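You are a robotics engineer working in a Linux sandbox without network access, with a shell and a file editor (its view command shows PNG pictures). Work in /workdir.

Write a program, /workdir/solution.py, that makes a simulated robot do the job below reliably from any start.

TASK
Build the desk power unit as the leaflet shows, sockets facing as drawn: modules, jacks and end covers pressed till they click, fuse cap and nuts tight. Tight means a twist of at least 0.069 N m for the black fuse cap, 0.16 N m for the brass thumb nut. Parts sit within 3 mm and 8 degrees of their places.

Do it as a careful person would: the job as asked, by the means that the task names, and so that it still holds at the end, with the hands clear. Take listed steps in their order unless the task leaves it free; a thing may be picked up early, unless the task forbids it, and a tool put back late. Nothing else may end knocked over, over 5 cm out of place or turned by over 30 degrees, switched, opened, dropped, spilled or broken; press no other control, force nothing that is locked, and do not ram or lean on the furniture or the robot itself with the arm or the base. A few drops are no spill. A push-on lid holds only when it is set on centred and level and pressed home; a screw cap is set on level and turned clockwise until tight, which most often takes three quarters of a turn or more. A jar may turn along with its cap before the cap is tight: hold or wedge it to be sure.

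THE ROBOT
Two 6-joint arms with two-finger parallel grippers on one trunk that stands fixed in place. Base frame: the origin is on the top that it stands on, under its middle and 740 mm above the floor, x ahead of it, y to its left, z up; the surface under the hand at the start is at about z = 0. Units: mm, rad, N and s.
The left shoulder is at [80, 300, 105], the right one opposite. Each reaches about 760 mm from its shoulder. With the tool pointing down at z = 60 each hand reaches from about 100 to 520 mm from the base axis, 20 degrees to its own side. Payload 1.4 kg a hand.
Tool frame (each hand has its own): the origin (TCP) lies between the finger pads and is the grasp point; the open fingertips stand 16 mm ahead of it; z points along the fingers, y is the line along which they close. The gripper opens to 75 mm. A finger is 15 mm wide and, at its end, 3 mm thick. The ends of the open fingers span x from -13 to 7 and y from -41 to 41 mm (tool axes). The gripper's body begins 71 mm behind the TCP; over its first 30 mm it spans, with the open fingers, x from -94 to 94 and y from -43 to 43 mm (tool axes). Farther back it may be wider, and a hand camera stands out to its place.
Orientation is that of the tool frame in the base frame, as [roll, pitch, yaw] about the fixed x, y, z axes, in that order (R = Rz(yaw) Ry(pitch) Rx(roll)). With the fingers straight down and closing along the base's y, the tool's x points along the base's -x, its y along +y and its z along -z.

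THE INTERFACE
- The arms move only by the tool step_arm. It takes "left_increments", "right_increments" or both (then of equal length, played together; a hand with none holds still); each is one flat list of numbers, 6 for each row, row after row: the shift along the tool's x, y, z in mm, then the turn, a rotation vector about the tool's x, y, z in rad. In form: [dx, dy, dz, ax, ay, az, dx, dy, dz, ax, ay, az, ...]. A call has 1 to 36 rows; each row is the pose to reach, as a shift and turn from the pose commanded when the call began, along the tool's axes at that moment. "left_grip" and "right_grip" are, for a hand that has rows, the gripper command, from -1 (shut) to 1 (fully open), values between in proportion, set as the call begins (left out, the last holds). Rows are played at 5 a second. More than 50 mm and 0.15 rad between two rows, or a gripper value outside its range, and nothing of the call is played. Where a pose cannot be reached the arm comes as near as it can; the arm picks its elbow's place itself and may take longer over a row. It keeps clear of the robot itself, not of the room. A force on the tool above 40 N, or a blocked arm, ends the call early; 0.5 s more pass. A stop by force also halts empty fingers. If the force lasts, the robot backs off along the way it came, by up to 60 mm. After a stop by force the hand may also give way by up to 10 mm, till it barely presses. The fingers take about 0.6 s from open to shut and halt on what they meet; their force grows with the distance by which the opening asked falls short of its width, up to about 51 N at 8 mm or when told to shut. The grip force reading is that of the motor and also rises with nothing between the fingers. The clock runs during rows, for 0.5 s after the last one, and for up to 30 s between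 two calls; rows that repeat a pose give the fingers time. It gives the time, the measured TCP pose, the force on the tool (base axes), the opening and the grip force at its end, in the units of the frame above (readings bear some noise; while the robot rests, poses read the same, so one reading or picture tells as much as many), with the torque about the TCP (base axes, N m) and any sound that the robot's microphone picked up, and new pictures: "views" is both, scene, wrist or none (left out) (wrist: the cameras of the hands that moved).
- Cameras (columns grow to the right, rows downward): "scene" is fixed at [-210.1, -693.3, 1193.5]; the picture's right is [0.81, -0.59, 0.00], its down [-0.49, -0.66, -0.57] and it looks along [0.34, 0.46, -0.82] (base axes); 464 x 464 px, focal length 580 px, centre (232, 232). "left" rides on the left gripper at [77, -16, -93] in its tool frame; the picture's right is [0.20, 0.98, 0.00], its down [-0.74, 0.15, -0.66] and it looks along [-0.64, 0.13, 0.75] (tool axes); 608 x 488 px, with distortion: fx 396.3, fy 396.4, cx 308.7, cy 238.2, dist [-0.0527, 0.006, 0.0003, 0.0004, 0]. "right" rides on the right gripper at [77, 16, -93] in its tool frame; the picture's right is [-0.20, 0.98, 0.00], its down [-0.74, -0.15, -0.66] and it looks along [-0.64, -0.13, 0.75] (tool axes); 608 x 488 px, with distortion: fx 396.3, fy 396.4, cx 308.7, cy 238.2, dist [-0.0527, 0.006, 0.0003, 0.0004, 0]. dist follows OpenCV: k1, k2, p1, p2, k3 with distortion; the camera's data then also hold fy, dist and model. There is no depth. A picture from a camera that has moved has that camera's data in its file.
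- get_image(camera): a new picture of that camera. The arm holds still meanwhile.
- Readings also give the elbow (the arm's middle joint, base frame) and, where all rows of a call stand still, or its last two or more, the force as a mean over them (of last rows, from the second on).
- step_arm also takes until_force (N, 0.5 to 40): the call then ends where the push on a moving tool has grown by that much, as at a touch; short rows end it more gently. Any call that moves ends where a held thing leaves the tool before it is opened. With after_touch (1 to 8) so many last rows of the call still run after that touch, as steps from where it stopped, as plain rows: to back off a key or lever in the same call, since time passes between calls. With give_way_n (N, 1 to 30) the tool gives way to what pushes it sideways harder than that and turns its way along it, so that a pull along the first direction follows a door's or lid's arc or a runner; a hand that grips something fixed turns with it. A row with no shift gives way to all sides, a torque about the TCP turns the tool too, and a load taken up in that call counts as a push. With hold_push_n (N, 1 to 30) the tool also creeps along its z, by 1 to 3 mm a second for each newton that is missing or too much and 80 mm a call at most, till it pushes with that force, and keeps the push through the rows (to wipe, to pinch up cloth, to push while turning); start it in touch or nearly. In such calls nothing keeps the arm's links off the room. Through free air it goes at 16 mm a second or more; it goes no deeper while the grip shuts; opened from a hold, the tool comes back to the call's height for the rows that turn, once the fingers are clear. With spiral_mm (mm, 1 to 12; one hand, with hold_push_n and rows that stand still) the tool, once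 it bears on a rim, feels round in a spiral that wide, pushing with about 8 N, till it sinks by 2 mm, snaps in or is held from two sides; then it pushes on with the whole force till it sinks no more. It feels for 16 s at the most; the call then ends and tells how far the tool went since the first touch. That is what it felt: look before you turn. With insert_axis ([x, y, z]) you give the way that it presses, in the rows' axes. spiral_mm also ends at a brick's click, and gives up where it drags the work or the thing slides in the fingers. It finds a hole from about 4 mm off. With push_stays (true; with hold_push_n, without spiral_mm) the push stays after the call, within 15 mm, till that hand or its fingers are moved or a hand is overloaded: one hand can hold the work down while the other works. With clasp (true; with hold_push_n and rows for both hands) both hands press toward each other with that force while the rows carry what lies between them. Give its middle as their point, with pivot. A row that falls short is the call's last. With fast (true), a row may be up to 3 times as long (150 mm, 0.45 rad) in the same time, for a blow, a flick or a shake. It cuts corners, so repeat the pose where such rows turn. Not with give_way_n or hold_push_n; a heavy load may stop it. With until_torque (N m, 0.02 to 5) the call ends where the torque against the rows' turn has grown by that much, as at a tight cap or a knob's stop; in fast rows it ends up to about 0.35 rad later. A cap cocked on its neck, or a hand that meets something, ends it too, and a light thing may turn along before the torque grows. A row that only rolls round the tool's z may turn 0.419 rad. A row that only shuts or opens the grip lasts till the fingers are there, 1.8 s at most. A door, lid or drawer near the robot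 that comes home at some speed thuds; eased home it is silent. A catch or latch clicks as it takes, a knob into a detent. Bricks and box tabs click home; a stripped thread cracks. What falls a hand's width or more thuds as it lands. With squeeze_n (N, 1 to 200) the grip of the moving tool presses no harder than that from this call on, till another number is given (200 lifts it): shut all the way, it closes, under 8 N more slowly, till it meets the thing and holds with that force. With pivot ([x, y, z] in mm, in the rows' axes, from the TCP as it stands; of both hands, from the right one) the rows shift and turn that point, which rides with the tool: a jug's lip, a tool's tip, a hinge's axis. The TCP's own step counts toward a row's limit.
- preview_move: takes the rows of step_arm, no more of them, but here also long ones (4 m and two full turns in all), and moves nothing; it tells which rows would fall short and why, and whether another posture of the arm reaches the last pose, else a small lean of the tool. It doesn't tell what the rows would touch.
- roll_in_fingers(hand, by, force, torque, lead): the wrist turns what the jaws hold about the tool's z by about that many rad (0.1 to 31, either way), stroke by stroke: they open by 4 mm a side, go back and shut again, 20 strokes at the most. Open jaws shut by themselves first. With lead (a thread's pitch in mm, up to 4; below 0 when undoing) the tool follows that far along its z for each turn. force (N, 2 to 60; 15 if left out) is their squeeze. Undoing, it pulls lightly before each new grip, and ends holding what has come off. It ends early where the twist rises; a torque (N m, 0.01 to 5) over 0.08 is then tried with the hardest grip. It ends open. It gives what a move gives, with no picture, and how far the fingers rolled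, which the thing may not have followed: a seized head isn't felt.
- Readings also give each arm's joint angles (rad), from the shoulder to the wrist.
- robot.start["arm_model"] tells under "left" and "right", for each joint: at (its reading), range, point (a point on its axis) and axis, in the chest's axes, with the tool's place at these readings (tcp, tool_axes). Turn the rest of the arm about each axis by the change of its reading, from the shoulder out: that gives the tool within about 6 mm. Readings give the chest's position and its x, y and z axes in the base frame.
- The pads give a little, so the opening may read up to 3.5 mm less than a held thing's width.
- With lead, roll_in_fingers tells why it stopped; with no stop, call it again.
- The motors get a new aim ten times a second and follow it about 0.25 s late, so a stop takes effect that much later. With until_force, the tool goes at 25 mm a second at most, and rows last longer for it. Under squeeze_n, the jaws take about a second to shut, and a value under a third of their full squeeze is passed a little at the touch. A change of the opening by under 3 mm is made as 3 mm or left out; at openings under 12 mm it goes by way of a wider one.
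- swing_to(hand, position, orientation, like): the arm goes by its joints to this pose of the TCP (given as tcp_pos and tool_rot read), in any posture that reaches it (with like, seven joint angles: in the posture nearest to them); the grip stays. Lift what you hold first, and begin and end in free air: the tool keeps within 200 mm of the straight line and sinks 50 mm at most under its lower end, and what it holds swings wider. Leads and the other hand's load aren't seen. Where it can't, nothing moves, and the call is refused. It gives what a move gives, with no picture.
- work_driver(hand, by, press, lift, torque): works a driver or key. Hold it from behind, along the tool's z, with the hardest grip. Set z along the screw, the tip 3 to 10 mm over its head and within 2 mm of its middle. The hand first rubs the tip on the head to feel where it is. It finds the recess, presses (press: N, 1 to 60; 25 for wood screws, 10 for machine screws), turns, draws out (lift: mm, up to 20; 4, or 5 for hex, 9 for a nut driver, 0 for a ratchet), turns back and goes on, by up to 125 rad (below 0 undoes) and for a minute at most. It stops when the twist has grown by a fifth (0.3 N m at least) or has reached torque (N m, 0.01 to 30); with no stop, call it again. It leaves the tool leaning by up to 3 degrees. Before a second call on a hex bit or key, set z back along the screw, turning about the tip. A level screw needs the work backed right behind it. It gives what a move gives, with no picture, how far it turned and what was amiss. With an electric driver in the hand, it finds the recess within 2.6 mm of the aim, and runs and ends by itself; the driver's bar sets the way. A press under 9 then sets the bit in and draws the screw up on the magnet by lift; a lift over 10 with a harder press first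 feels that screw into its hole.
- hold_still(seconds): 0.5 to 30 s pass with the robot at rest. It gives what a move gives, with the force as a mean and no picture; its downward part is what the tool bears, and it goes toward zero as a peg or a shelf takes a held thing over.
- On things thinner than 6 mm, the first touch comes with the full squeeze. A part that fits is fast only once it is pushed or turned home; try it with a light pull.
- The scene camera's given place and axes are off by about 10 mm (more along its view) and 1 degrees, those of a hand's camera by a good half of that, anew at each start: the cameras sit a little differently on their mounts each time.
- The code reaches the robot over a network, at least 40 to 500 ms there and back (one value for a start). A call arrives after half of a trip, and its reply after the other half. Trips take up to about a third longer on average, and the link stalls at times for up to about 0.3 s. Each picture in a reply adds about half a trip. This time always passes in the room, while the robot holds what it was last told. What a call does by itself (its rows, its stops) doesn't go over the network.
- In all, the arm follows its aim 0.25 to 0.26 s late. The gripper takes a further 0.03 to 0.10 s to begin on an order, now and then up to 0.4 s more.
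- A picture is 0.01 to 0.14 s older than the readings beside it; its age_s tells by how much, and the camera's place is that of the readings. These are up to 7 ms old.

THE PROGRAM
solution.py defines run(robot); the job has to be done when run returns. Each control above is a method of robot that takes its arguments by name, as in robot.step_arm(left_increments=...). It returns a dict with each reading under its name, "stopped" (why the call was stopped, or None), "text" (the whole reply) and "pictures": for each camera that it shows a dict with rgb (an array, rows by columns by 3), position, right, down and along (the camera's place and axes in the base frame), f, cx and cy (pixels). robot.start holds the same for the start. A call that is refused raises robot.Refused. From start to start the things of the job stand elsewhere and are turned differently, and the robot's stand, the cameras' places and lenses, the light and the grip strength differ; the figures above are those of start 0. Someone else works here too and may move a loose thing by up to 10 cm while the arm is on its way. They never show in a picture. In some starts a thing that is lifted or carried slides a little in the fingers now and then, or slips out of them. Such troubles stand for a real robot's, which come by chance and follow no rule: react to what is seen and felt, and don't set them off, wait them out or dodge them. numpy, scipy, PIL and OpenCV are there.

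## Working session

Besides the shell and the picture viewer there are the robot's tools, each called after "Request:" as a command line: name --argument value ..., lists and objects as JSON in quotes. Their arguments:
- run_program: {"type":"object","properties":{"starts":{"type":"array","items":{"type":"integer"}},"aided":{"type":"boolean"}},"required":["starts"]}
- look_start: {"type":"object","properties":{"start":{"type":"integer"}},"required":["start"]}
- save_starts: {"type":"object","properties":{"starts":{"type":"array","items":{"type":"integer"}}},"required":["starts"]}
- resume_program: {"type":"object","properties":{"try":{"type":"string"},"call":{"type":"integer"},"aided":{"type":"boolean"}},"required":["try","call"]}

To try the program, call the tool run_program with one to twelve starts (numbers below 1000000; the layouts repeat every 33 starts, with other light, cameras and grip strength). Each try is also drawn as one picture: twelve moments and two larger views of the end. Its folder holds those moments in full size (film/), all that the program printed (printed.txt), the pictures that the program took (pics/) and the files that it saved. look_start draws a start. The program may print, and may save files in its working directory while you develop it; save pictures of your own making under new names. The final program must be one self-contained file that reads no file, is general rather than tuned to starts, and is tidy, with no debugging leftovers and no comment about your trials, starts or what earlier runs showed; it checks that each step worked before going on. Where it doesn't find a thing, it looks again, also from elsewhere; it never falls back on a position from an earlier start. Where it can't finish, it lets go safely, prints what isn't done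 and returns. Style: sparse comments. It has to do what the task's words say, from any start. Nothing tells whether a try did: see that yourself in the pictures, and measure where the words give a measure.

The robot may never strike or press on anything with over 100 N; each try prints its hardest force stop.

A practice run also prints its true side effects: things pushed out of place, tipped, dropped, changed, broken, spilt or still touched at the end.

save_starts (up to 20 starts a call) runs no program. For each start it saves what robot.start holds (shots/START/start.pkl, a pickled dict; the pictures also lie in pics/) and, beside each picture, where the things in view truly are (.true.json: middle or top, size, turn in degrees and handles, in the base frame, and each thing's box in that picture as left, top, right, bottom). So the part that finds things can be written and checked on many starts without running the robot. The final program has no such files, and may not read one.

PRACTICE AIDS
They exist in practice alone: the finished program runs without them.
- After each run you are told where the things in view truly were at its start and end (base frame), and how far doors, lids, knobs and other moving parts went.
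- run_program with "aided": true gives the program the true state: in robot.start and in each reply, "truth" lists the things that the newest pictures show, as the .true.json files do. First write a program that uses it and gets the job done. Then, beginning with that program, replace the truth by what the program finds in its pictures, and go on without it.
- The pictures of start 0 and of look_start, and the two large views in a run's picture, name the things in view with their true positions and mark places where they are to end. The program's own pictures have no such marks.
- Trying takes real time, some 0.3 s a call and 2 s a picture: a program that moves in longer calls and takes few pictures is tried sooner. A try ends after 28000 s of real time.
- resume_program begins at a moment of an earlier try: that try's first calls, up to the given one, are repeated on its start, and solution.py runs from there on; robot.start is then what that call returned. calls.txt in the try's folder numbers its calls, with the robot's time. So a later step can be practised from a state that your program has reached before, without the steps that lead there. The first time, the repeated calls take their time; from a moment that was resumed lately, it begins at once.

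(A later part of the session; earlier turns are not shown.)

View /workdir/tmp/mos0.png

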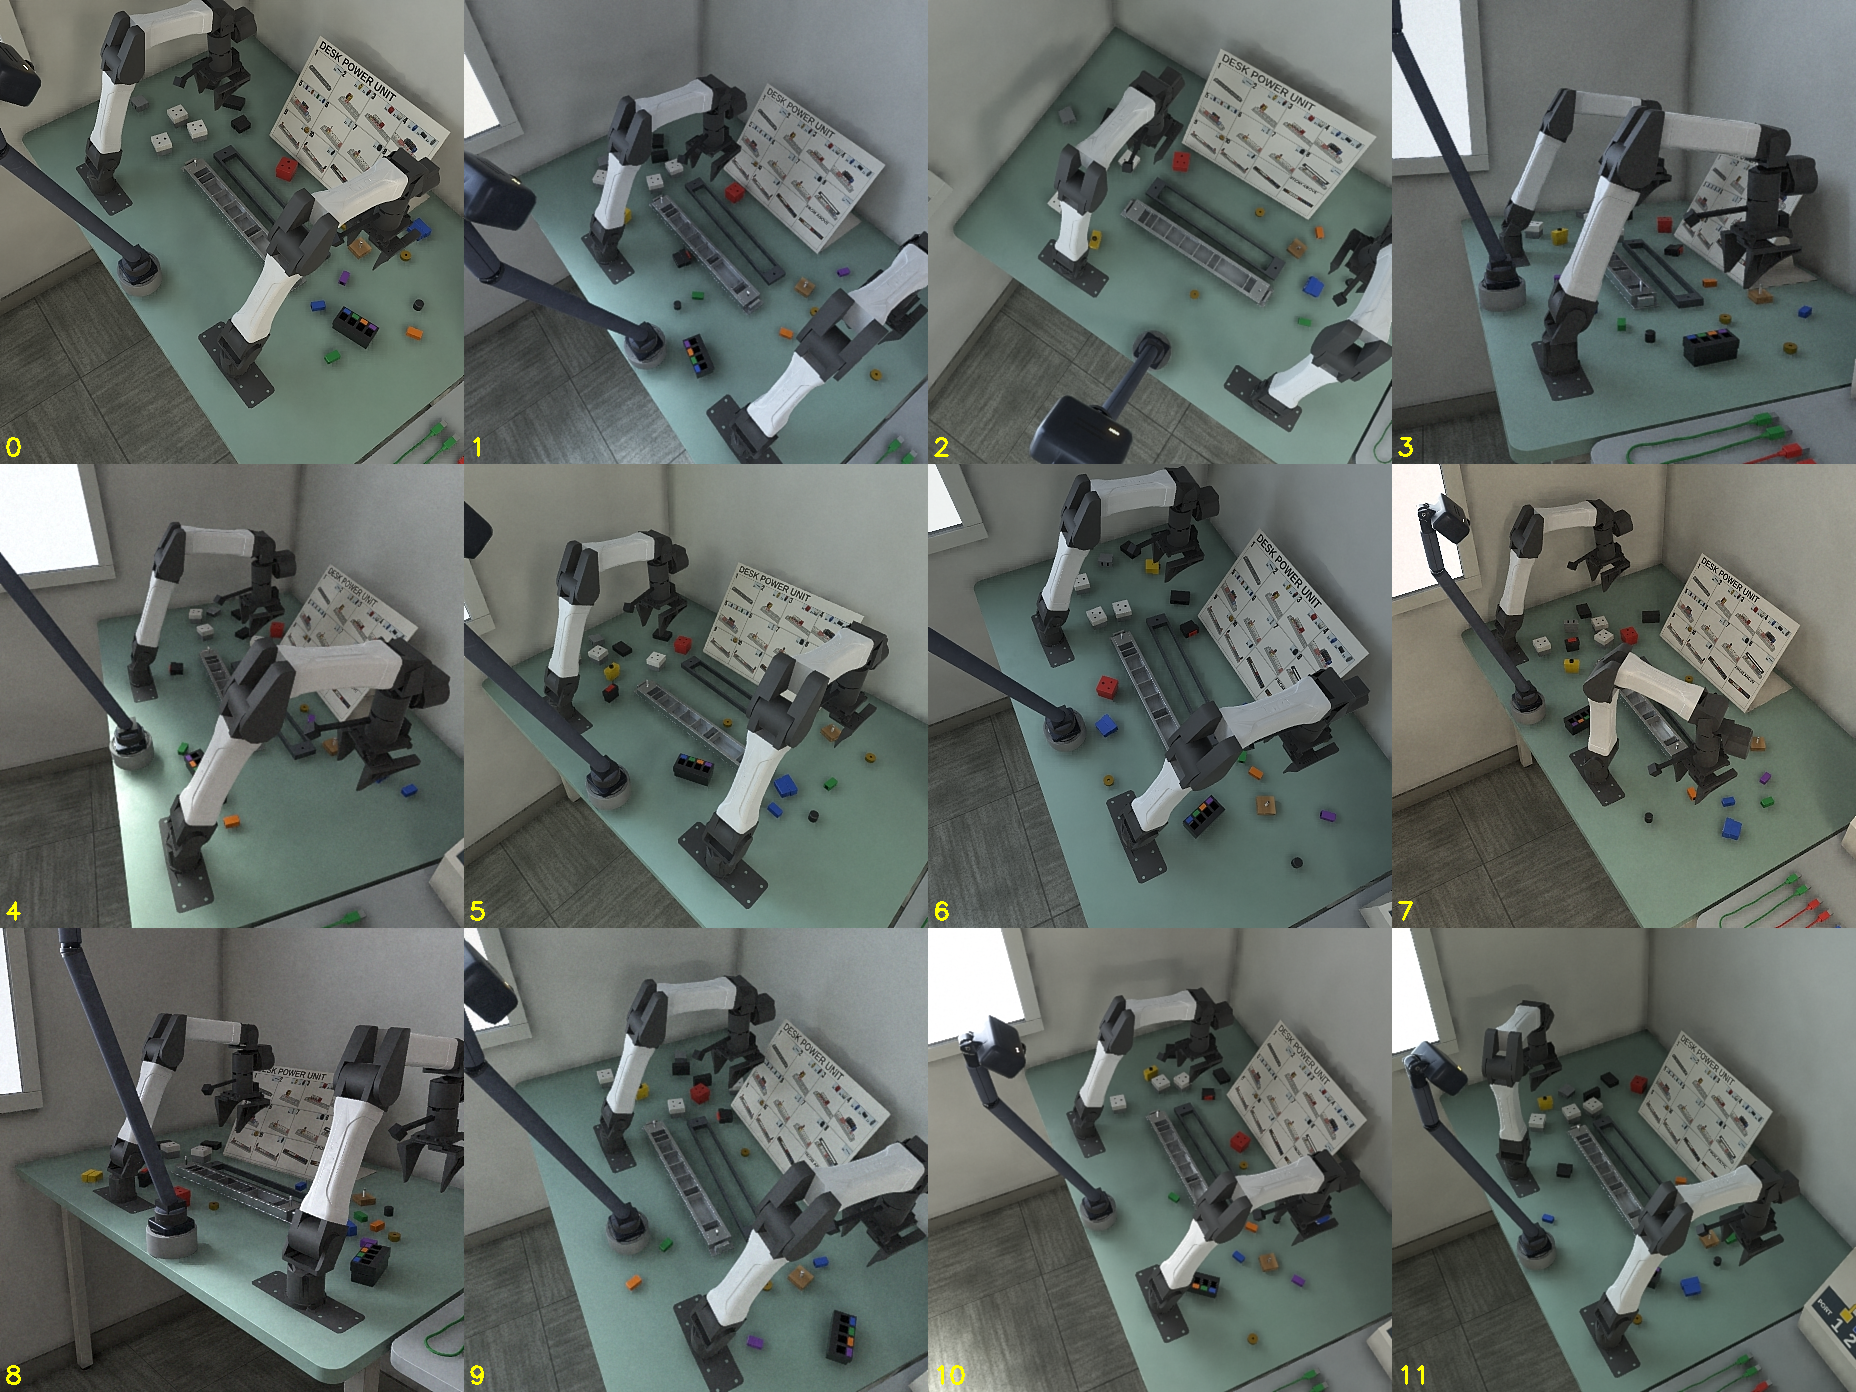

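```bash
cd /workdir && mkdir -p src && cat > src/xbase.py <<'E'
import numpy as np, cv2, time, pickle
from scipy.spatial.transform import Rotation as Rot

def rv(v): return Rot.from_rotvec(v).as_matrix()
def vec(R): return Rot.from_matrix(R).as_rotvec()
def rz(a): return rv([0,0,a])
def ry(a): return rv([0,a,0])
def rx(a): return rv([a,0,0])
def T(R=None,p=(0,0,0)):
    M=np.eye(4)
    if R is not None: M[:3,:3]=R
    M[:3,3]=p
    return M
def inv(M): return T(M[:3,:3].T,-M[:3,:3].T@M[:3,3])
DOWN=np.diag([-1.,1,-1])
J=[0,1,3,4,5,6]
class Kin:
    def __init__(s,m,chest):
        s.q0=np.array(m['at'])[J]; s.lim=np.array(m['range'])[J]
        s.pt=np.array(m['point'])[J]+chest; s.ax=np.array(m['axis'])[J]
        s.ax/=np.linalg.norm(s.ax,axis=1)[:,None]
        s.T0=T(Rot.from_matrix(np.array(m['tool_axes']).T).as_matrix(),np.array(m['tcp'])+chest)
    def fk(s,q,jac=False):
        M=np.eye(4); A=[];P=[]
        for i in range(6):
            A.append(M[:3,:3]@s.ax[i]);P.append(M[:3,:3]@s.pt[i]+M[:3,3])
            R=rv(s.ax[i]*(q[i]-s.q0[i]))
            M=M@T(R,s.pt[i]-R@s.pt[i])
        M=M@s.T0
        if not jac: return M
        A=np.array(A);P=np.array(P)
        return M,np.vstack([np.cross(A,M[:3,3]-P).T,A.T])
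    def ik(s,G,q=None):
        q=s.q0.copy() if q is None else q.copy()
        W=np.array([1,1,1,200,200,200.])
        for it in range(100):
            M,Jm=s.fk(q,True)
            e=np.r_[G[:3,3]-M[:3,3],vec(G[:3,:3]@M[:3,:3].T)]*W
            if np.linalg.norm(e)<0.05: break
            Jw=Jm*W[:,None]
            d=np.linalg.solve(Jw.T@Jw+25*np.eye(6),Jw.T@e)
            d*=min(1,0.3/np.abs(d).max())
            q=np.clip(q+d,s.lim[:,0],s.lim[:,1])
        return q,np.linalg.norm(e)
def pose_of(r,h): return T(Rot.from_euler('xyz',r[h+'_tool_rot']).as_matrix(),r[h+'_tcp_pos'])
def cam_of(p): return T(Rot.from_matrix(np.array([p['right'],p['down'],p['along']]).T).as_matrix(),p['position'])
LOG=[]
class Arm:
    def __init__(s,robot,h):
        s.robot=robot;s.h=h;s.r=robot.start
        s.kin=Kin(robot.start['arm_model'][h],np.array([0,0,105.]))
        s.cmd=s.pose.copy(); s.cmd[2,3]+=6
        s.mount=inv(s.pose)@cam_of(robot.start['pictures'][h]) if h in robot.start.get('pictures',{}) else None
    @property
    def pose(s): return pose_of(s.r,s.h)
    @property
    def q(s): return np.array(s.r[s.h+'_joint angles'])[J]
    def note(s,r,tag=''):
        s.r=r
        LOG.append(dict(tag=tag,h=s.h,cmd=s.cmd.copy(),r={k:v for k,v in r.items() if k!='arm_model'}))
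        return r
    def rows(s,poses,tag='',grip=None,**kw):
        I=inv(s.cmd); L=[]
        for P in poses:
            D=I@P; L+=list(D[:3,3])+list(vec(D[:3,:3]))
        kw[s.h+'_increments']=[float(x) for x in L]
        if grip is not None: kw[s.h+'_grip']=float(np.clip(grip/37.5-1,-1,1))
        r=s.robot.step_arm(**kw); s.cmd=poses[-1].copy()
        return s.note(r,tag)
    def move(s,G,step=30,turn=0.12,hold=0,**kw):
        A=s.cmd; w=vec(A[:3,:3].T@G[:3,:3]); d=G[:3,3]-A[:3,3]
        n=int(min(36-hold,max(1,np.ceil(np.linalg.norm(d)/step),np.ceil(np.linalg.norm(w)/turn))))
        return s.rows([T(A[:3,:3]@rv(w*k/n),A[:3,3]+d*k/n) for k in range(1,n+1)]+[G]*hold,**kw)
    def swing(s,G,tag='swing'):
        r=s.robot.swing_to(hand=s.h,position=[float(x) for x in G[:3,3]],orientation=[float(x) for x in Rot.from_matrix(G[:3,:3]).as_euler('xyz')])
        s.cmd=G.copy(); return s.note(r,tag)
    def err(s):
        P=s.pose
        return np.round(P[:3,3]-s.cmd[:3,3],1),np.round(np.degrees(vec(P[:3,:3]@s.cmd[:3,:3].T)),2)
def save(): pickle.dump(LOG,open('log.pkl','wb'))
def lookat(c,t,up):
    z=np.array(t,float)-c; z/=np.linalg.norm(z)
    y=np.array(up,float); y=y-z*(y@z); y/=np.linalg.norm(y)
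    return T(np.array([np.cross(y,z),y,z]).T,c)
E
cat > tmp/a.py <<'E'
import sys; sys.path.insert(0,'src')
from xbase import *
d=pickle.load(open('shots/0/start.pkl','rb'))
p=d['pictures']['scene'];C=cam_of(p)
def ray(u,v): return C[:3,:3]@np.array([(u/3-232)/p['f'],(v/3-232)/p['f'],1])
def onz(u,v,z=0): r=ray(u,v); return C[:3,3]+r*(z-C[2,3])/r[2]
b=onz(808,405);print(b,onz(985,565))
r=ray(963,108);print(C[:3,3]+r*(b[1]-C[1,3])/r[1])
print(onz(1350,398,250))
print(onz(585,490,30),onz(418,850,0))
class R: start=d
a=Arm(R,'left');print(a.mount)
print(a.kin.fk(a.q),a.pose)
for z in [10,30,60,100,130,150,170,190]:
    ok=[x for x in range(100,800,10) if a.kin.ik(T(DOWN,[x,300,z]))[1]<0.1]
    print(z,ok[:1],ok[-1:])
for t in [-45,-30,-15,15,30,45,60,90]:
  for z in [15,50,100,200]:
    ok=[x for x in range(100,900,20) if a.kin.ik(T(ry(-np.radians(t))@DOWN,[x,300,z]))[1]<0.1]
    print(t,z,ok[:1],ok[-1:])
E
python3 tmp/a.py
```

```text
[556.82578848 171.40601749   0.        ] [562.24967628 -71.20636378   0.        ]
[705.58982059 171.40601749 264.18353508]
[ 725.71713695 -243.35086552  250.        ]
[315.21029878 185.72456263  30.        ] [ 13.3703269  -22.03539134   0.        ]
[[ 2.02716453e-01 -7.38428807e-01 -6.43139904e-01  7.83133863e+01]
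 [ 9.79236530e-01  1.53779404e-01  1.32089788e-01 -1.61250333e+01]
 [ 1.36276673e-03 -6.56562862e-01  7.54270079e-01 -9.38179984e+01]
 [ 0.00000000e+00  0.00000000e+00  0.00000000e+00  1.00000000e+00]]
[[-9.99988916e-01 -4.06171861e-03 -2.38136952e-03  3.97496239e+02]
 [-4.05759680e-03  9.99990266e-01 -1.73313930e-03  2.98421378e+02]
 [ 2.38838586e-03 -1.72345745e-03 -9.99995663e-01  1.31166054e+02]
 [ 0.00000000e+00  0.00000000e+00  0.00000000e+00  1.00000000e+00]] [[-9.99996732e-01 -1.59583620e-03 -1.99745705e-03  3.97400000e+02]
 [-1.59264973e-03  9.99997458e-01 -1.59583620e-03  2.97900000e+02]
 [ 1.99999867e-03 -1.59264973e-03 -9.99996732e-01  1.31500000e+02]
 [ 0.00000000e+00  0.00000000e+00  0.00000000e+00  1.00000000e+00]]
10 [100] [520]
30 [100] [520]
60 [100] [500]
100 [100] [470]
130 [130] [430]
150 [170] [400]
170 [220] [350]
190 [] []
-45 15 [100] [260]
-45 50 [100] [220]
-45 100 [] []
-45 200 [] []
-30 15 [100] [340]
-30 50 [100] [320]
-30 100 [120] [200]
-30 200 [] []
-15 15 [100] [440]
-15 50 [100] [420]
-15 100 [100] [340]
-15 200 [] []
15 15 [100] [580]
15 50 [100] [580]
15 100 [100] [540]
15 200 [200] [460]
30 15 [120] [640]
30 50 [100] [640]
30 100 [100] [620]
30 200 [140] [560]
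45 15 [200] [720]
45 50 [180] [700]
45 100 [140] [680]
45 200 [120] [640]
60 15 [320] [760]
60 50 [240] [760]
60 100 [220] [740]
60 200 [100] [700]
90 15 [580] [820]
90 50 [520] [820]
90 100 [400] [820]
90 200 [280] [800]
```

```bash
cd /workdir && cat > src/x1.py <<'E'

def run(robot):
    import os
    print(os.getcwd())
    A={h:Arm(robot,h) for h in('left','right')}
    up=np.array([.5,0,.866]); n=np.array([-.866,0,.5]); b=np.array([558,0,0.])
    try:
        for h,ys in (('left',[118,13]),('right',[-197,-92])):
            a=A[h]; home=a.cmd.copy()
            for i,y in enumerate(ys):
                for t in ([225,135,45] if i==0 else [45,135,225]):
                    P=b+up*t+[0,y,0]
                    R=ry(-np.radians(50))@DOWN
                    G=T(R,P-R@np.array([16,0,42.]))
                    print(h,G[:3,3],a.kin.ik(G)[1])
                    t0=time.time()
                    r=a.move(G,views='wrist',hold=1,tag=f'leaf {y} {t}')
                    print(r['stopped'],a.err(),r['time_s'],time.time()-t0)
            print(r['text'])
            G=T(ry(-np.radians(35))@DOWN,[400,ys[1]*.5-20,200])
            a.move(G,views='wrist',hold=1,tag='leafall')
            for y in ([0,80,160] if h=='left' else [-80,-160,-220]):
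                r=a.move(T(DOWN,[335,y,85]),views='wrist',hold=1,tag='house')
                print(r['stopped'],a.err(),r['time_s'])
            a.move(home)
        print(r.get('truth'))
    finally: save()
E
cat src/xbase.py src/x1.py > solution.py
```

```text
(no output)
```

Request:
run_program --starts '[0]' --aided true

```text
start 0: the program ran to its end; ended at 39 s after 22 calls; force stops 0; side effects: none; picture: runs/004_start0/film.png
truly, at the start (base frame, mm): cartridge fuse middle [472.0, -238.0, 21.0], turned -91.0 degrees; fascia frame middle [376.0, 0.0, 9.0], turned -91.0 degrees; black switch module middle [479.0, 264.0, 11.0], turned -90.0 degrees; white socket module middle [253.0, 318.0, 20.0], turned -103.0 degrees; white socket module middle [358.0, 303.0, 20.0], turned -104.0 degrees; white socket module middle [345.0, 383.0, 20.0], turned -95.0 degrees; red socket module middle [474.0, 52.0, 20.0], turned -62.0 degrees; grey charger module middle [289.0, 504.0, 11.0], turned 1.0 degrees; black data module middle [315.0, -392.0, 20.0], turned -72.0 degrees; blue number module middle [624.0, -284.0, 11.0], turned 178.0 degrees; blue data jack middle [291.0, -300.0, 7.0], turned -26.0 degrees; green data jack middle [236.0, -412.0, 7.0], turned 172.0 degrees; orange data jack middle [419.0, -474.0, 7.0], turned 120.0 degrees; purple data jack middle [387.0, -279.0, 7.0], turned 28.0 degrees; black fuse cap middle [476.0, -430.0, 10.0], turned -59.0 degrees; brass thumb nut middle [546.0, -319.0, 7.0], turned -98.0 degrees
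truly, at the end (base frame, mm): fascia frame middle [376.0, 0.0, 9.0], turned -91.0 degrees; black switch module middle [479.0, 264.0, 11.0], turned -90.0 degrees; white socket module middle [253.0, 318.0, 20.0], turned -103.0 degrees; white socket module middle [358.0, 303.0, 20.0], turned -104.0 degrees; white socket module middle [345.0, 383.0, 20.0], turned -95.0 degrees; red socket module middle [474.0, 52.0, 20.0], turned -62.0 degrees; grey charger module middle [289.0, 504.0, 11.0], turned 1.0 degrees; black data module middle [315.0, -392.0, 20.0], turned -72.0 degrees; blue number module middle [624.0, -284.0, 11.0], turned 178.0 degrees; blue data jack middle [291.0, -300.0, 7.0], turned -26.0 degrees; green data jack middle [236.0, -412.0, 7.0], turned 172.0 degrees; orange data jack middle [419.0, -474.0, 7.0], turned 120.0 degrees; purple data jack middle [387.0, -279.0, 7.0], turned 28.0 degrees; black fuse cap middle [476.0, -430.0, 10.0], turned -59.0 degrees; brass thumb nut middle [546.0, -319.0, 7.0], turned -98.0 degrees; black end cover middle [514.0, 349.0, 9.0], turned -145.0 degrees
one (array([-67.5, -13.7,  -5.9]), array([-0.09,  6.7 , -0.09])) 34.2
None (array([-68.8, -13.9,  -6.7]), array([-0.08,  6.99, -0.14])) 35.7
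None (array([-68.2, -14.1,  -6.7]), array([-0.01,  6.99, -0.2 ])) 37.0
[{'name': 'cartridge fuse', 'centre': [472.0, -238.0, 21.0], 'size': [6.0, 6.0, 32.0], 'yaw': -91.0, 'tilt': 0, 'foot_top_z': [5.0, 37.0]}, {'name': 'fascia frame', 'centre': [376.0, 0.0, 9.0], 'size': [426.0, 58.0, 17.0], 'yaw': -91.0, 'tilt': 0, 'foot_top_z': [0.0, 17.0]}, {'name': 'black switch module', 'centre': [479.0, 264.0, 11.0], 'size': [22.0, 45.0, 43.0], 'yaw': -90.0, 'tilt': 85, 'foot_top_z': [-2.0, 23.0]}, {'name': 'white socket module', 'centre': [253.0, 318.0, 20.0], 'size': [44.0, 45.0, 40.0], 'yaw': -103.0, 'tilt': 0, 'foot_top_z': [0.0, 40.0]}, {'name': 'white socket module', 'centre': [358.0, 303.0, 20.0], 'size': [44.0, 45.0, 40.0], 'yaw': -104.0, 'tilt': 0, 'foot_top_z': [0.0, 40.0]}, {'name': 'white socket module', 'centre': [345.0, 383.0, 20.0], 'size': [44.0, 45.0, 40.0], 'yaw': -95.0, 'tilt': 0, 'foot_top_z': [0.0, 40.0]}, {'name': 'red socket module', 'centre': [474.0, 52.0, 20.0], 'size': [44.0, 45.0, 40.0], 'yaw': -62.0, 'tilt': 0, 'foot_top_z': [0.0, 40.0]}, {'name': 'grey charger module', 'centre': [289.0, 504.0, 11.0], 'size': [22.0, 45.0, 40.0], 'yaw': 1.0, 'tilt': 85, 'foot_top_z': [-2.0, 23.0]}, {'name': 'black data module', 'centre': [315.0, -392.0, 20.0], 'size': [89.0, 45.0, 40.0], 'yaw': -72.0, 'tilt': 0, 'foot_top_z': [0.0, 40.0]}, {'name': 'blue number module', 'centre': [624.0, -284.0, 11.0], 'size': [22.0, 45.0, 40.0], 'yaw': 178.0, 'tilt': 85, 'foot_top_z': [-2.0, 23.0]}, {'name': 'blue data jack', 'centre': [291.0, -300.0, 7.0], 'size': [15.0, 17.0, 31.0], 'yaw': -26.0, 'tilt': 90, 'foot_top_z': [0.0, 15.0]}, {'name': 'green data jack', 'centre': [236.0, -412.0, 7.0], 'size': [15.0, 17.0, 31.0], 'yaw': 172.0, 'tilt': 90, 'foot_top_z': [0.0, 15.0]}, {'name':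 'orange data jack', 'centre': [419.0, -474.0, 7.0], 'size': [15.0, 17.0, 31.0], 'yaw': 120.0, 'tilt': 90, 'foot_top_z': [0.0, 15.0]}, {'name': 'purple data jack', 'centre': [387.0, -279.0, 7.0], 'size': [15.0, 17.0, 31.0], 'yaw': 28.0, 'tilt': 90, 'foot_top_z': [0.0, 15.0]}, {'name': 'black fuse cap', 'centre': [476.0, -430.0, 10.0], 'size': [21.0, 21.0, 20.0], 'yaw': -59.0, 'tilt': 0, 'foot_top_z': [0.0, 20.0]}, {'name': 'brass thumb nut', 'centre': [546.0, -319.0, 7.0], 'size': [25.0, 25.0, 14.0], 'yaw': -98.0, 'tilt': 0, 'foot_top_z': [0.0, 14.0]}]
```

```bash
cd /workdir; ls -la runs/004_start0 runs/004_start0/pics | head -90; cut -c1-300 runs/004_start0/printed.txt; cut -c1-200 runs/004_start0/calls.txt | head
```

```text
runs/004_start0:
total 18436
drwxr-xr-x 4 agent agent     4096 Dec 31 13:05 .
drwxr-xr-x 4 agent agent     4096 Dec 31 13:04 ..
-rw-r--r-- 1 agent agent      403 Jan  1  1970 calls.txt
drwxr-xr-x 2 agent agent     4096 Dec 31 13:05 film
-rw-r--r-- 1 agent agent   926690 Jan  1  1970 film.png
-rw-r--r-- 1 agent agent 17910032 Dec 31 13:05 log.pkl
drwxr-xr-x 2 agent agent     4096 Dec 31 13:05 pics
-rw-r--r-- 1 agent agent     6452 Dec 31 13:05 printed.txt
-rw-r--r-- 1 agent agent     4940 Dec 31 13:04 solution.py

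runs/004_start0/pics:
total 10080
drwxr-xr-x 2 agent agent   4096 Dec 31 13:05 .
drwxr-xr-x 4 agent agent   4096 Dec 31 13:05 ..
-rw-r--r-- 1 agent agent    272 Jan  1  1970 000_left.json
-rw-r--r-- 1 agent agent 452873 Jan  1  1970 000_left.png
-rw-r--r-- 1 agent agent    273 Jan  1  1970 000_right.json
-rw-r--r-- 1 agent agent 422581 Jan  1  1970 000_right.png
-rw-r--r-- 1 agent agent    197 Jan  1  1970 000_scene.json
-rw-r--r-- 1 agent agent 318232 Jan  1  1970 000_scene.png
-rw-r--r-- 1 agent agent    272 Jan  1  1970 001_left.json
-rw-r--r-- 1 agent agent 468601 Jan  1  1970 001_left.png
-rw-r--r-- 1 agent agent    271 Jan  1  1970 002_left.json
-rw-r--r-- 1 agent agent 469464 Jan  1  1970 002_left.png
-rw-r--r-- 1 agent agent    270 Jan  1  1970 003_left.json
-rw-r--r-- 1 agent agent 465867 Jan  1  1970 003_left.png
-rw-r--r-- 1 agent agent    271 Jan  1  1970 005_left.json
-rw-r--r-- 1 agent agent 473405 Jan  1  1970 005_left.png
-rw-r--r-- 1 agent agent    270 Jan  1  1970 006_left.json
-rw-r--r-- 1 agent agent 488178 Jan  1  1970 006_left.png
-rw-r--r-- 1 agent agent    271 Jan  1  1970 007_left.json
-rw-r--r-- 1 agent agent 487867 Jan  1  1970 007_left.png
-rw-r--r-- 1 agent agent    270 Jan  1  1970 008_left.json
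-rw-r--r-- 1 agent agent 478412 Jan  1  1970 008_left.png
-rw-r--r-- 1 agent agent    270 Jan  1  1970 010_left.json
-rw-r--r-- 1 agent agent 446502 Jan  1  1970 010_left.png
-rw-r--r-- 1 agent agent    271 Jan  1  1970 011_left.json
-rw-r--r-- 1 agent agent 447042 Jan  1  1970 011_left.png
-rw-r--r-- 1 agent agent    271 Jan  1  1970 012_left.json
-rw-r--r-- 1 agent agent 443974 Jan  1  1970 012_left.png
-rw-r--r-- 1 agent agent    273 Jan  1  1970 015_right.json
-rw-r--r-- 1 agent agent 425674 Jan  1  1970 015_right.png
-rw-r--r-- 1 agent agent    273 Jan  1  1970 016_right.json
-rw-r--r-- 1 agent agent 431107 Jan  1  1970 016_right.png
-rw-r--r-- 1 agent agent    271 Jan  1  1970 018_right.json
-rw-r--r-- 1 agent agent 426946 Jan  1  1970 018_right.png
-rw-r--r-- 1 agent agent    269 Jan  1  1970 019_right.json
-rw-r--r-- 1 agent agent 439374 Jan  1  1970 019_right.png
-rw-r--r-- 1 agent agent    273 Jan  1  1970 020_right.json
-rw-r--r-- 1 agent agent 449774 Jan  1  1970 020_right.png
-rw-r--r-- 1 agent agent    271 Jan  1  1970 021_right.json
-rw-r--r-- 1 agent agent 441307 Jan  1  1970 021_right.png
-rw-r--r-- 1 agent agent    272 Jan  1  1970 023_right.json
-rw-r--r-- 1 agent agent 444911 Jan  1  1970 023_right.png
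-rw-r--r-- 1 agent agent    274 Jan  1  1970 024_right.json
-rw-r--r-- 1 agent agent 417736 Jan  1  1970 024_right.png
-rw-r--r-- 1 agent agent    274 Jan  1  1970 025_right.json
-rw-r--r-- 1 agent agent 415754 Jan  1  1970 025_right.png
-rw-r--r-- 1 agent agent    275 Jan  1  1970 027_right.json
-rw-r--r-- 1 agent agent 414733 Jan  1  1970 027_right.png
/workdir/runs/004_start0
left [648.61073514 118.         234.1037907 ] 30.163084701164244
None (array([-77.2,  55.1, -34.6]), array([-0.19, 14.93, -0.2 ])) 2.2 1.9402787685394287
left [603.61073514 118.         156.1637907 ] 0.045374633247218944
None (array([-96.2,  55.9, -24.8]), array([-0.04, 15.34, -0.27])) 3.8 1.4516944885253906
left [558.61073514 118.          78.2237907 ] 0.00022248760806781322
None (array([-115.5,   54.6,   -8.8]), array([-0.04, 15.34, -0.27])) 5.3 1.2718946933746338
left [558.61073514  13.          78.2237907 ] 0.048415599840375884
None (array([-114.9,   54.6,   -7. ]), array([-0.17, 15.11, -0.38])) 7.0 1.4542129039764404
left [603.61073514  13.         156.1637907 ] 1.0915738804434862
None (array([-95.5,  54.3, -20.9]), array([-0.19, 14.88,  0.18])) 8.6 1.339456558227539
left [648.61073514  13.         234.1037907 ] 65.59362457946769
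None (array([-105.6,   56.4,  -67.9]), array([ 0.38, 16.08,  0.24])) 9.7 1.2330598831176758
time_s: 9.7
left_tcp_pos: [543.0, 69.4, 166.2]
left_tool_rot: [3.133, 0.592, 3.14]
left_wrist_force: [4.1, -1.8, -0.6]
left_moment: [0.01, 0.07, 0.07]
left_finger_gap: 74.9
left_gripper_force: 0.1
left_joint angles: [0.497, 0.939, 0.0, 0.325, 1.349, 1.848, 0.422]
left_elbow: [264.9, 188.9, 261.0]
left hand out of reach, approached as far as the arm can: row 2 (row 2: the arm can't take that pose from this posture; short by 8.0 mm and 0.0 rad)
right_tcp_pos: [398.8, -297.9, 130.9]
right_tool_rot: [3.14, 0.004, 3.14]
right_wrist_force: [0.0, 0.7, 0.2]
right_moment: [0.02, 0.0, -0.02]
right_finger_gap: 74.9
right_gripper_force: 0.1
right_joint angles: [0.003, 0.435, 0.0, 1.269, 1.435, 1.569, 0.007]
right_elbow: [190.9, -298.9, 344.1]
left joints allow a turn about the tool's z of: [0.0, -0.175]
chest position: [0.1, 0.1, 105.1]
chest axes: [[1.0, 0.0, 0.0], [0.0, 1.0, 0.0], [0.0, 0.0, 1.0]]
None (array([-131.9,   54.7,   24.4]), array([ 0.28, 14.9 ,  0.28])) 14.5
None (array([-132. ,   54.6,   24. ]), array([-0.08, 15.01,  0.32])) 16.0
None (array([-132.8,   53.8,   23.4]), array([-0.08, 15.01,  0.32])) 17.5
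right [ 648.61073514 -197.          234.1037907 ] 13.133342859088321
None (array([-35.5, -13.2, -21.6]), array([0.15, 6.91, 0.06])) 21.7 2.3180902004241943
right [ 603.61073514 -197.          156.1637907 ] 0.00025293429838328614
None (array([-42.8, -13.4, -14.1]), array([ 0.15,  6.57, -0.06])) 23.3 1.9422545433044434
right [ 558.61073514 -197.           78.2237907 ] 0.0009208703490462444
None (array([-52. , -13.1,  -9.7]), array([0.15, 6.8 , 0.06])) 24.9 1.9872915744781494
right [558.61073514 -92.          78.2237907 ] 0.00020500527891064257
None (array([-52. , -13.2,  -8.8]), array([0.27, 6.51, 0.07])) 26.6 2.084878921508789
right [603.61073514 -92.         156.1637907 ] 0.04341370037158371
None (array([-44.2, -13.9, -14.1]), array([ 0.25,  6.4 , -0.26])) 28.1 1.8401288986206055
right [648.61073514 -92.         234.1037907 ] 37.63661092301028
None (array([-50.9, -13.7, -43.5]), array([ 0.29,  6.22, -0.33])) 29.4 1.7665221691131592
time_s: 29.4
left_tcp_pos: [256.0, 313.5, 131.5]
left_tool_rot: [3.142, -0.258, -3.135]
left_wrist_force: [-2.0, -0.8, -1.1]
left_moment: [-0.01, 0.0, 0.03]
left_finger_gap: 74.9
left_gripper_force: 0.0
left_joint angles: [-0.051, 0.106, 0.0, 1.763, 1.529, 1.581, -0.042]
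left_elbow: [108.0, 302.1, 367.9]
right_tcp_pos: [597.7, -105.7, 190.6]
right_tool_rot: [3.135, 0.764, 3.131]
right_wrist_force: [-6.6, -1.7, -1.2]
right_moment: [-0.01, -0.1, -0.03]
right_finger_gap: 74.9
right_gripper_force: 0.0
right_joint angles: [0.403, 0.909, 0.0, 0.365, 1.143, 1.847, 0.307]
right_elbow: [270.0, -209.9, 267.1]
right hand out of reach, approached as far as the arm can: row 3 (row 3: the arm can't take that pose from this posture; short by 30.0 mm and 0.0 rad)
right joints allow a turn about the tool's z of: [1.745, 0.0]
chest position: [0.1, 0.1, 105.1]
chest axes: [[1.0, 0.0, 0.0], [0.0, 1.0, 0.0], [0.0, 0.0, 1.0]]
None (array([-67.5, -13.7,  -5.9]), array([-0.09,  6.7 , -0.09])) 34.2
None (array([-68.8, -13.9,  -6.7]), array([-0.08,  6.99, -0.14])) 35.7
None (array([-68.2, -14.1,  -6.7]), array([-0.01,  6.99, -0.2 ])) 37.0
[{'name': 'cartridge fuse', 'centre': [472.0, -238.0, 21.0], 'size': [6.0, 6.0, 32.0], 'yaw': -91.0, 'tilt': 0, 'foot_top_z': [5.0, 37.0]}, {'name': 'fascia frame', 'centre': [376.0, 0.0, 9.0], 'size': [426.0, 58.0, 17.0], 'yaw': -91.0, 'tilt': 0, 'foot_top_z': [0.0, 17.0]}, {'name': 'black switch m
1 2.2 s step_arm
2 3.8 s step_arm
3 5.3 s step_arm
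4 7.0 s step_arm
5 8.6 s step_arm
6 9.7 s step_arm
7 12.4 s step_arm
8 14.5 s step_arm
9 16.0 s step_arm
10 17.5 s step_arm
```

```bash
cd /workdir && cat > tmp/mos.py <<'E'
import sys,cv2,numpy as np,glob
# usage: mos.py out cols scale rot files...
out,cols,sc,rot=sys.argv[1],int(sys.argv[2]),float(sys.argv[3]),int(sys.argv[4])
ims=[]
for f in sys.argv[5:]:
    crop=None
    if ':' in f: f,c=f.split(':'); crop=list(map(int,c.split(',')))
    im=cv2.imread(f)
    if crop: im=im[crop[1]:crop[3],crop[0]:crop[2]]
    if rot: im=im[::-1,::-1]
    im=cv2.resize(im,None,fx=sc,fy=sc,interpolation=cv2.INTER_CUBIC if sc>1 else cv2.INTER_AREA)
    cv2.putText(im,f.split('/')[-1][:-4],(3,14),0,0.5,(0,255,255),1)
    ims.append(im)
H=max(i.shape[0] for i in ims);W=max(i.shape[1] for i in ims)
ims=[np.pad(i,((0,H-i.shape[0]),(0,W-i.shape[1]),(0,0))) for i in ims]
while len(ims)%cols: ims.append(ims[0]*0)
cv2.imwrite(out,np.vstack([np.hstack(ims[i:i+cols]) for i in range(0,len(ims),cols)]))
E
P=runs/004_start0/pics; python3 tmp/mos.py tmp/m.png 3 0.8 1 $P/001_left.png $P/005_left.png $P/006_left.png $P/018_right.png $P/019_right.png $P/021_right.png
```

```text
(no output)
```

View /workdir/tmp/m.png

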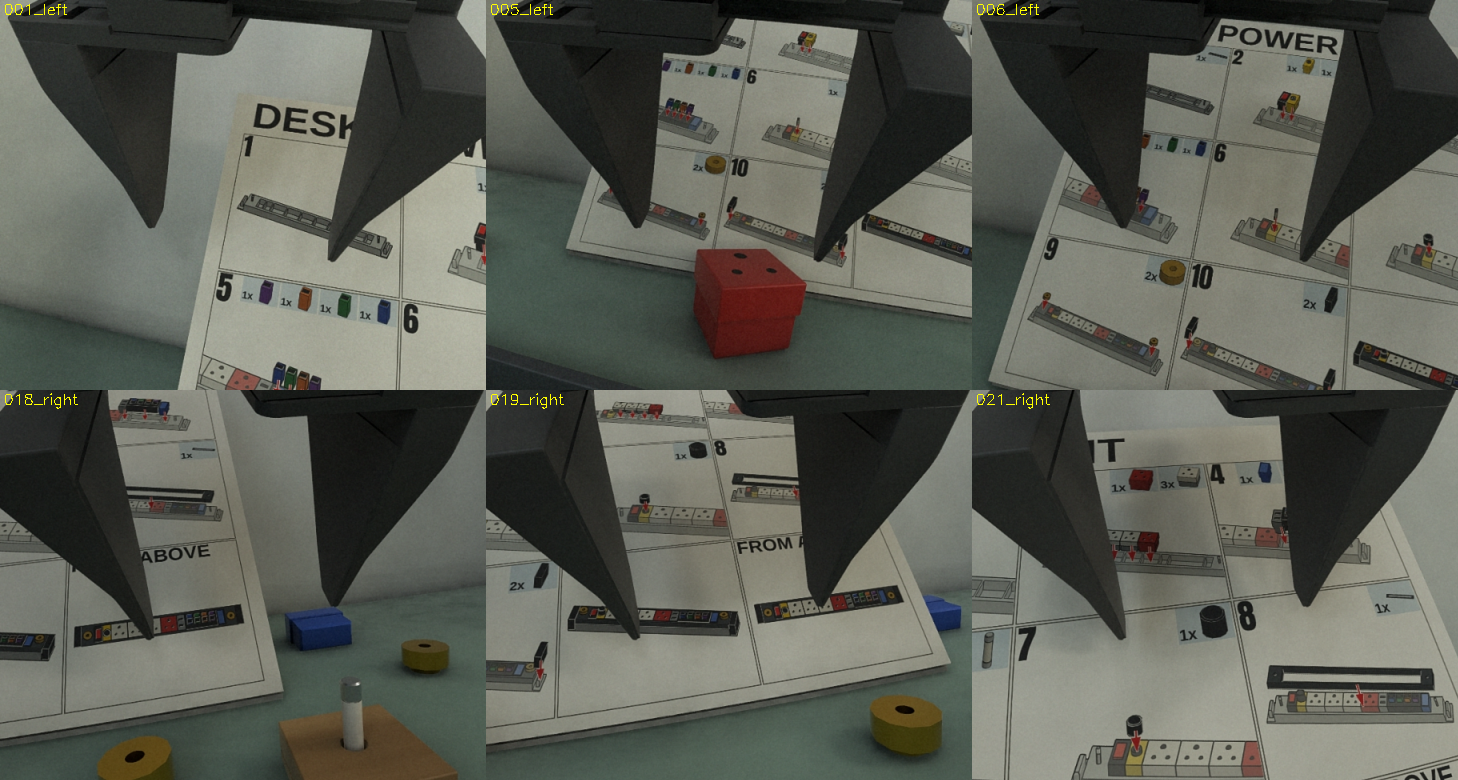

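```bash
cd /workdir && P=runs/004_start0/pics; python3 tmp/mos.py tmp/m.png 3 1 1 $P/012_left.png $P/011_left.png $P/010_left.png $P/024_right.png $P/025_right.png $P/027_right.png
```

```text
(no output)
```

View /workdir/tmp/m.png

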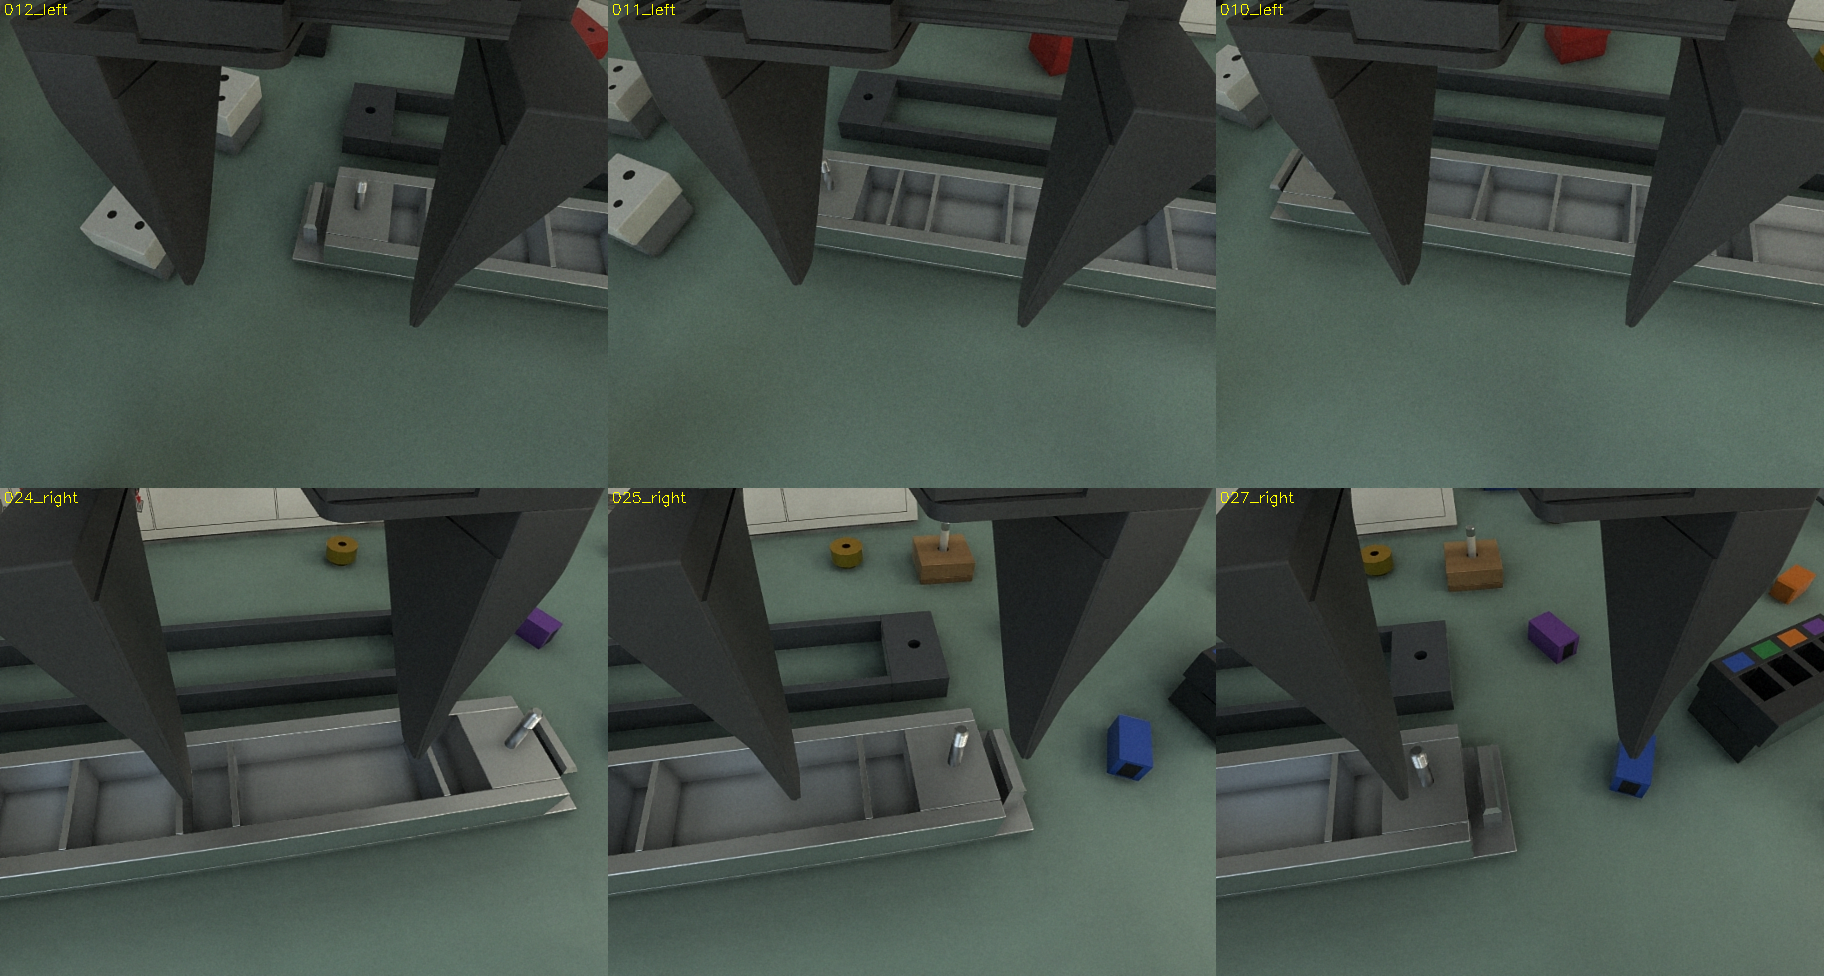

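```bash
cd /workdir && cat > src/x1.py <<'E'

def run(robot):
    A={h:Arm(robot,h) for h in('left','right')}
    up=np.array([.5,0,.866]); n=np.array([-.866,0,.5]); b=np.array([558,0,0.])
    try:
        for h,ys in (('left',[118,13]),('right',[-187,-82])):
            a=A[h]; home=a.cmd.copy(); s=1 if h=='left' else -1
            for i,y in enumerate(ys):
                for t in ([250,165,90] if i==0 else [90,165,250]):
                    P=b+up*t+[0,y+s*10,0]
                    R=rz(-s*.1*i)@ry(-np.radians(62 if t>100 else 50))@DOWN
                    G=T(R,P+n*36)
                    e=a.kin.ik(G)[1]
                    print(h,G[:3,3],e)
                    if e>.1: G=a.kin.fk(np.clip(a.kin.ik(G)[0],a.kin.lim[:,0]+.05,a.kin.lim[:,1]-.05))
                    r=a.move(G,views='wrist',hold=1,tag=f'leaf {y} {t}')
                    print(r['stopped'],a.err(),r['time_s'])
            a.move(home)
        a=A['right']
        for k in (-1.5,-.75,0,.75,1.5):
            a.move(T(rz(k)@DOWN,[300,-450,130]),views='scene')
        for k in (-1.5,0,1.5):
            a.swing(T(rz(-1.)@ry(-np.pi/2)@DOWN@rz(k),[300,-660,450]))
            robot.get_image(camera='scene')
            A['left'].swing(T(rz(-1.2)@ry(-np.pi/2+.3)@DOWN,[300,-150,400])) if False else None
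        a.swing(T(DOWN,[330,-130,130]))
        l=A['left']
        for k in (-1.5,-.75,0,.75,1.5):
            a.move(T(rz(k)@DOWN,[330,-130,130]))
            G=T(rz(-1.45)@ry(-np.radians(65))@DOWN,[300,60,165])
            print(l.kin.ik(G))
            if k==-1.5: l.swing(G)
            robot.get_image(camera='left')
    finally: save()
E
cat src/xbase.py src/x1.py > solution.py
```

```text
(no output)
```

Request:
run_program --starts '[0]'

```text
start 0: the program ran to its end; ended at 60 s after 37 calls; force stops 0; side effects: none; picture: runs/005_start0/film.png
truly, at the start (base frame, mm): cartridge fuse middle [472.0, -238.0, 21.0], turned -91.0 degrees; fascia frame middle [376.0, 0.0, 9.0], turned -91.0 degrees; black switch module middle [479.0, 264.0, 11.0], turned -90.0 degrees; white socket module middle [253.0, 318.0, 20.0], turned -103.0 degrees; white socket module middle [358.0, 303.0, 20.0], turned -104.0 degrees; white socket module middle [345.0, 383.0, 20.0], turned -95.0 degrees; red socket module middle [474.0, 52.0, 20.0], turned -62.0 degrees; grey charger module middle [289.0, 504.0, 11.0], turned 1.0 degrees; black data module middle [315.0, -392.0, 20.0], turned -72.0 degrees; blue number module middle [624.0, -284.0, 11.0], turned 178.0 degrees; blue data jack middle [291.0, -300.0, 7.0], turned -26.0 degrees; green data jack middle [236.0, -412.0, 7.0], turned 172.0 degrees; orange data jack middle [419.0, -474.0, 7.0], turned 120.0 degrees; purple data jack middle [387.0, -279.0, 7.0], turned 28.0 degrees; black fuse cap middle [476.0, -430.0, 10.0], turned -59.0 degrees; brass thumb nut middle [546.0, -319.0, 7.0], turned -98.0 degrees
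truly, at the end (base frame, mm): cartridge fuse middle [472.0, -238.0, 21.0], turned -91.0 degrees; fascia frame middle [376.0, 0.0, 9.0], turned -91.0 degrees; black switch module middle [479.0, 264.0, 11.0], turned -90.0 degrees; yellow fuse module middle [135.0, 414.0, 11.0], turned -166.0 degrees; white socket module middle [253.0, 318.0, 20.0], turned -103.0 degrees; white socket module middle [358.0, 303.0, 20.0], turned -104.0 degrees; white socket module middle [345.0, 383.0, 20.0], turned -95.0 degrees; red socket module middle [474.0, 52.0, 20.0], turned -62.0 degrees; grey charger module middle [289.0, 504.0, 11.0], turned 1.0 degrees; black data module middle [315.0, -392.0, 20.0], turned -72.0 degrees; blue number module middle [624.0, -284.0, 11.0], turned 178.0 degrees; blue data jack middle [291.0, -300.0, 7.0], turned -26.0 degrees; green data jack middle [236.0, -412.0, 7.0], turned 172.0 degrees; orange data jack middle [419.0, -474.0, 7.0], turned 120.0 degrees; purple data jack middle [387.0, -279.0, 7.0], turned 28.0 degrees; black fuse cap middle [476.0, -430.0, 10.0], turned -59.0 degrees
left [651.824 128.    234.5  ] 0.004405189338081256
None (array([-2.2,  2.1, -6.1]), array([-0.1 ,  0.29,  0.02])) 3.0
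left [609.324 128.    160.89 ] 0.0006732067585947433
None (array([3.3, 1.1, 1.9]), array([-0.09, -1.6 , -0.09])) 4.5
left [571.824 128.     95.94 ] 0.03687236945609532
None (array([ 4. , -0.3, -0.4]), array([-0.06, -1.39,  0.14])) 6.1
left [571.824  23.     95.94 ] 0.017402488048489984
None (array([ 0.3,  0.7, -5.1]), array([ 0.1 , -0.32,  0.07])) 7.8
left [609.324  23.    160.89 ] 0.0005503970256666716
None (array([-0.3, -1.4, -7.2]), array([-0.18,  0.31,  0.04])) 9.3
left [651.824  23.    234.5  ] 16.736614190450382
None (array([-0. ,  0.7, -2.3]), array([-0.2 , -0.24,  0.23])) 10.9
right [ 651.824 -197.     234.5  ] 0.005300552425930204
None (array([-1.8,  0.2, -6.5]), array([0.12, 0.18, 0.03])) 17.1
right [ 609.324 -197.     160.89 ] 0.001967291265355516
None (array([5.7, 2. , 3.3]), array([ 1.13, -2.31, -0.17])) 18.6
right [ 571.824 -197.      95.94 ] 0.00012802517677608813
None (array([-0.3, -1. , -5.5]), array([ 0.06, -0.13,  0.05])) 20.1
right [571.824 -92.     95.94 ] 0.03219139314922654
None (array([ 0.1, -0.3, -5.1]), array([-0.07,  0.09, -0.21])) 21.9
right [609.324 -92.    160.89 ] 0.0006541574230770637
None (array([-0.8,  0.9, -6.6]), array([ 0.27,  0.43, -0.18])) 23.4
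right [651.824 -92.    234.5  ] 0.012548094425885321
None (array([-0.1,  0. , -4.1]), array([ 0.16, -0.09, -0.26])) 24.9
(array([ 0.45193196, -0.29549649,  2.24258073,  0.33431625,  0.70484912,
       -0.58026407]), np.float64(0.0005557971197515302))
(array([ 0.45193196, -0.29549649,  2.24258073,  0.33431625,  0.70484912,
       -0.58026407]), np.float64(0.0005557971197515302))
(array([ 0.45193196, -0.29549649,  2.24258073,  0.33431625,  0.70484912,
       -0.58026407]), np.float64(0.0005557971197515302))
(array([ 0.45193196, -0.29549649,  2.24258073,  0.33431625,  0.70484912,
       -0.58026407]), np.float64(0.0005557971197515302))
(array([ 0.45193196, -0.29549649,  2.24258073,  0.33431625,  0.70484912,
       -0.58026407]), np.float64(0.0005557971197515302))
```

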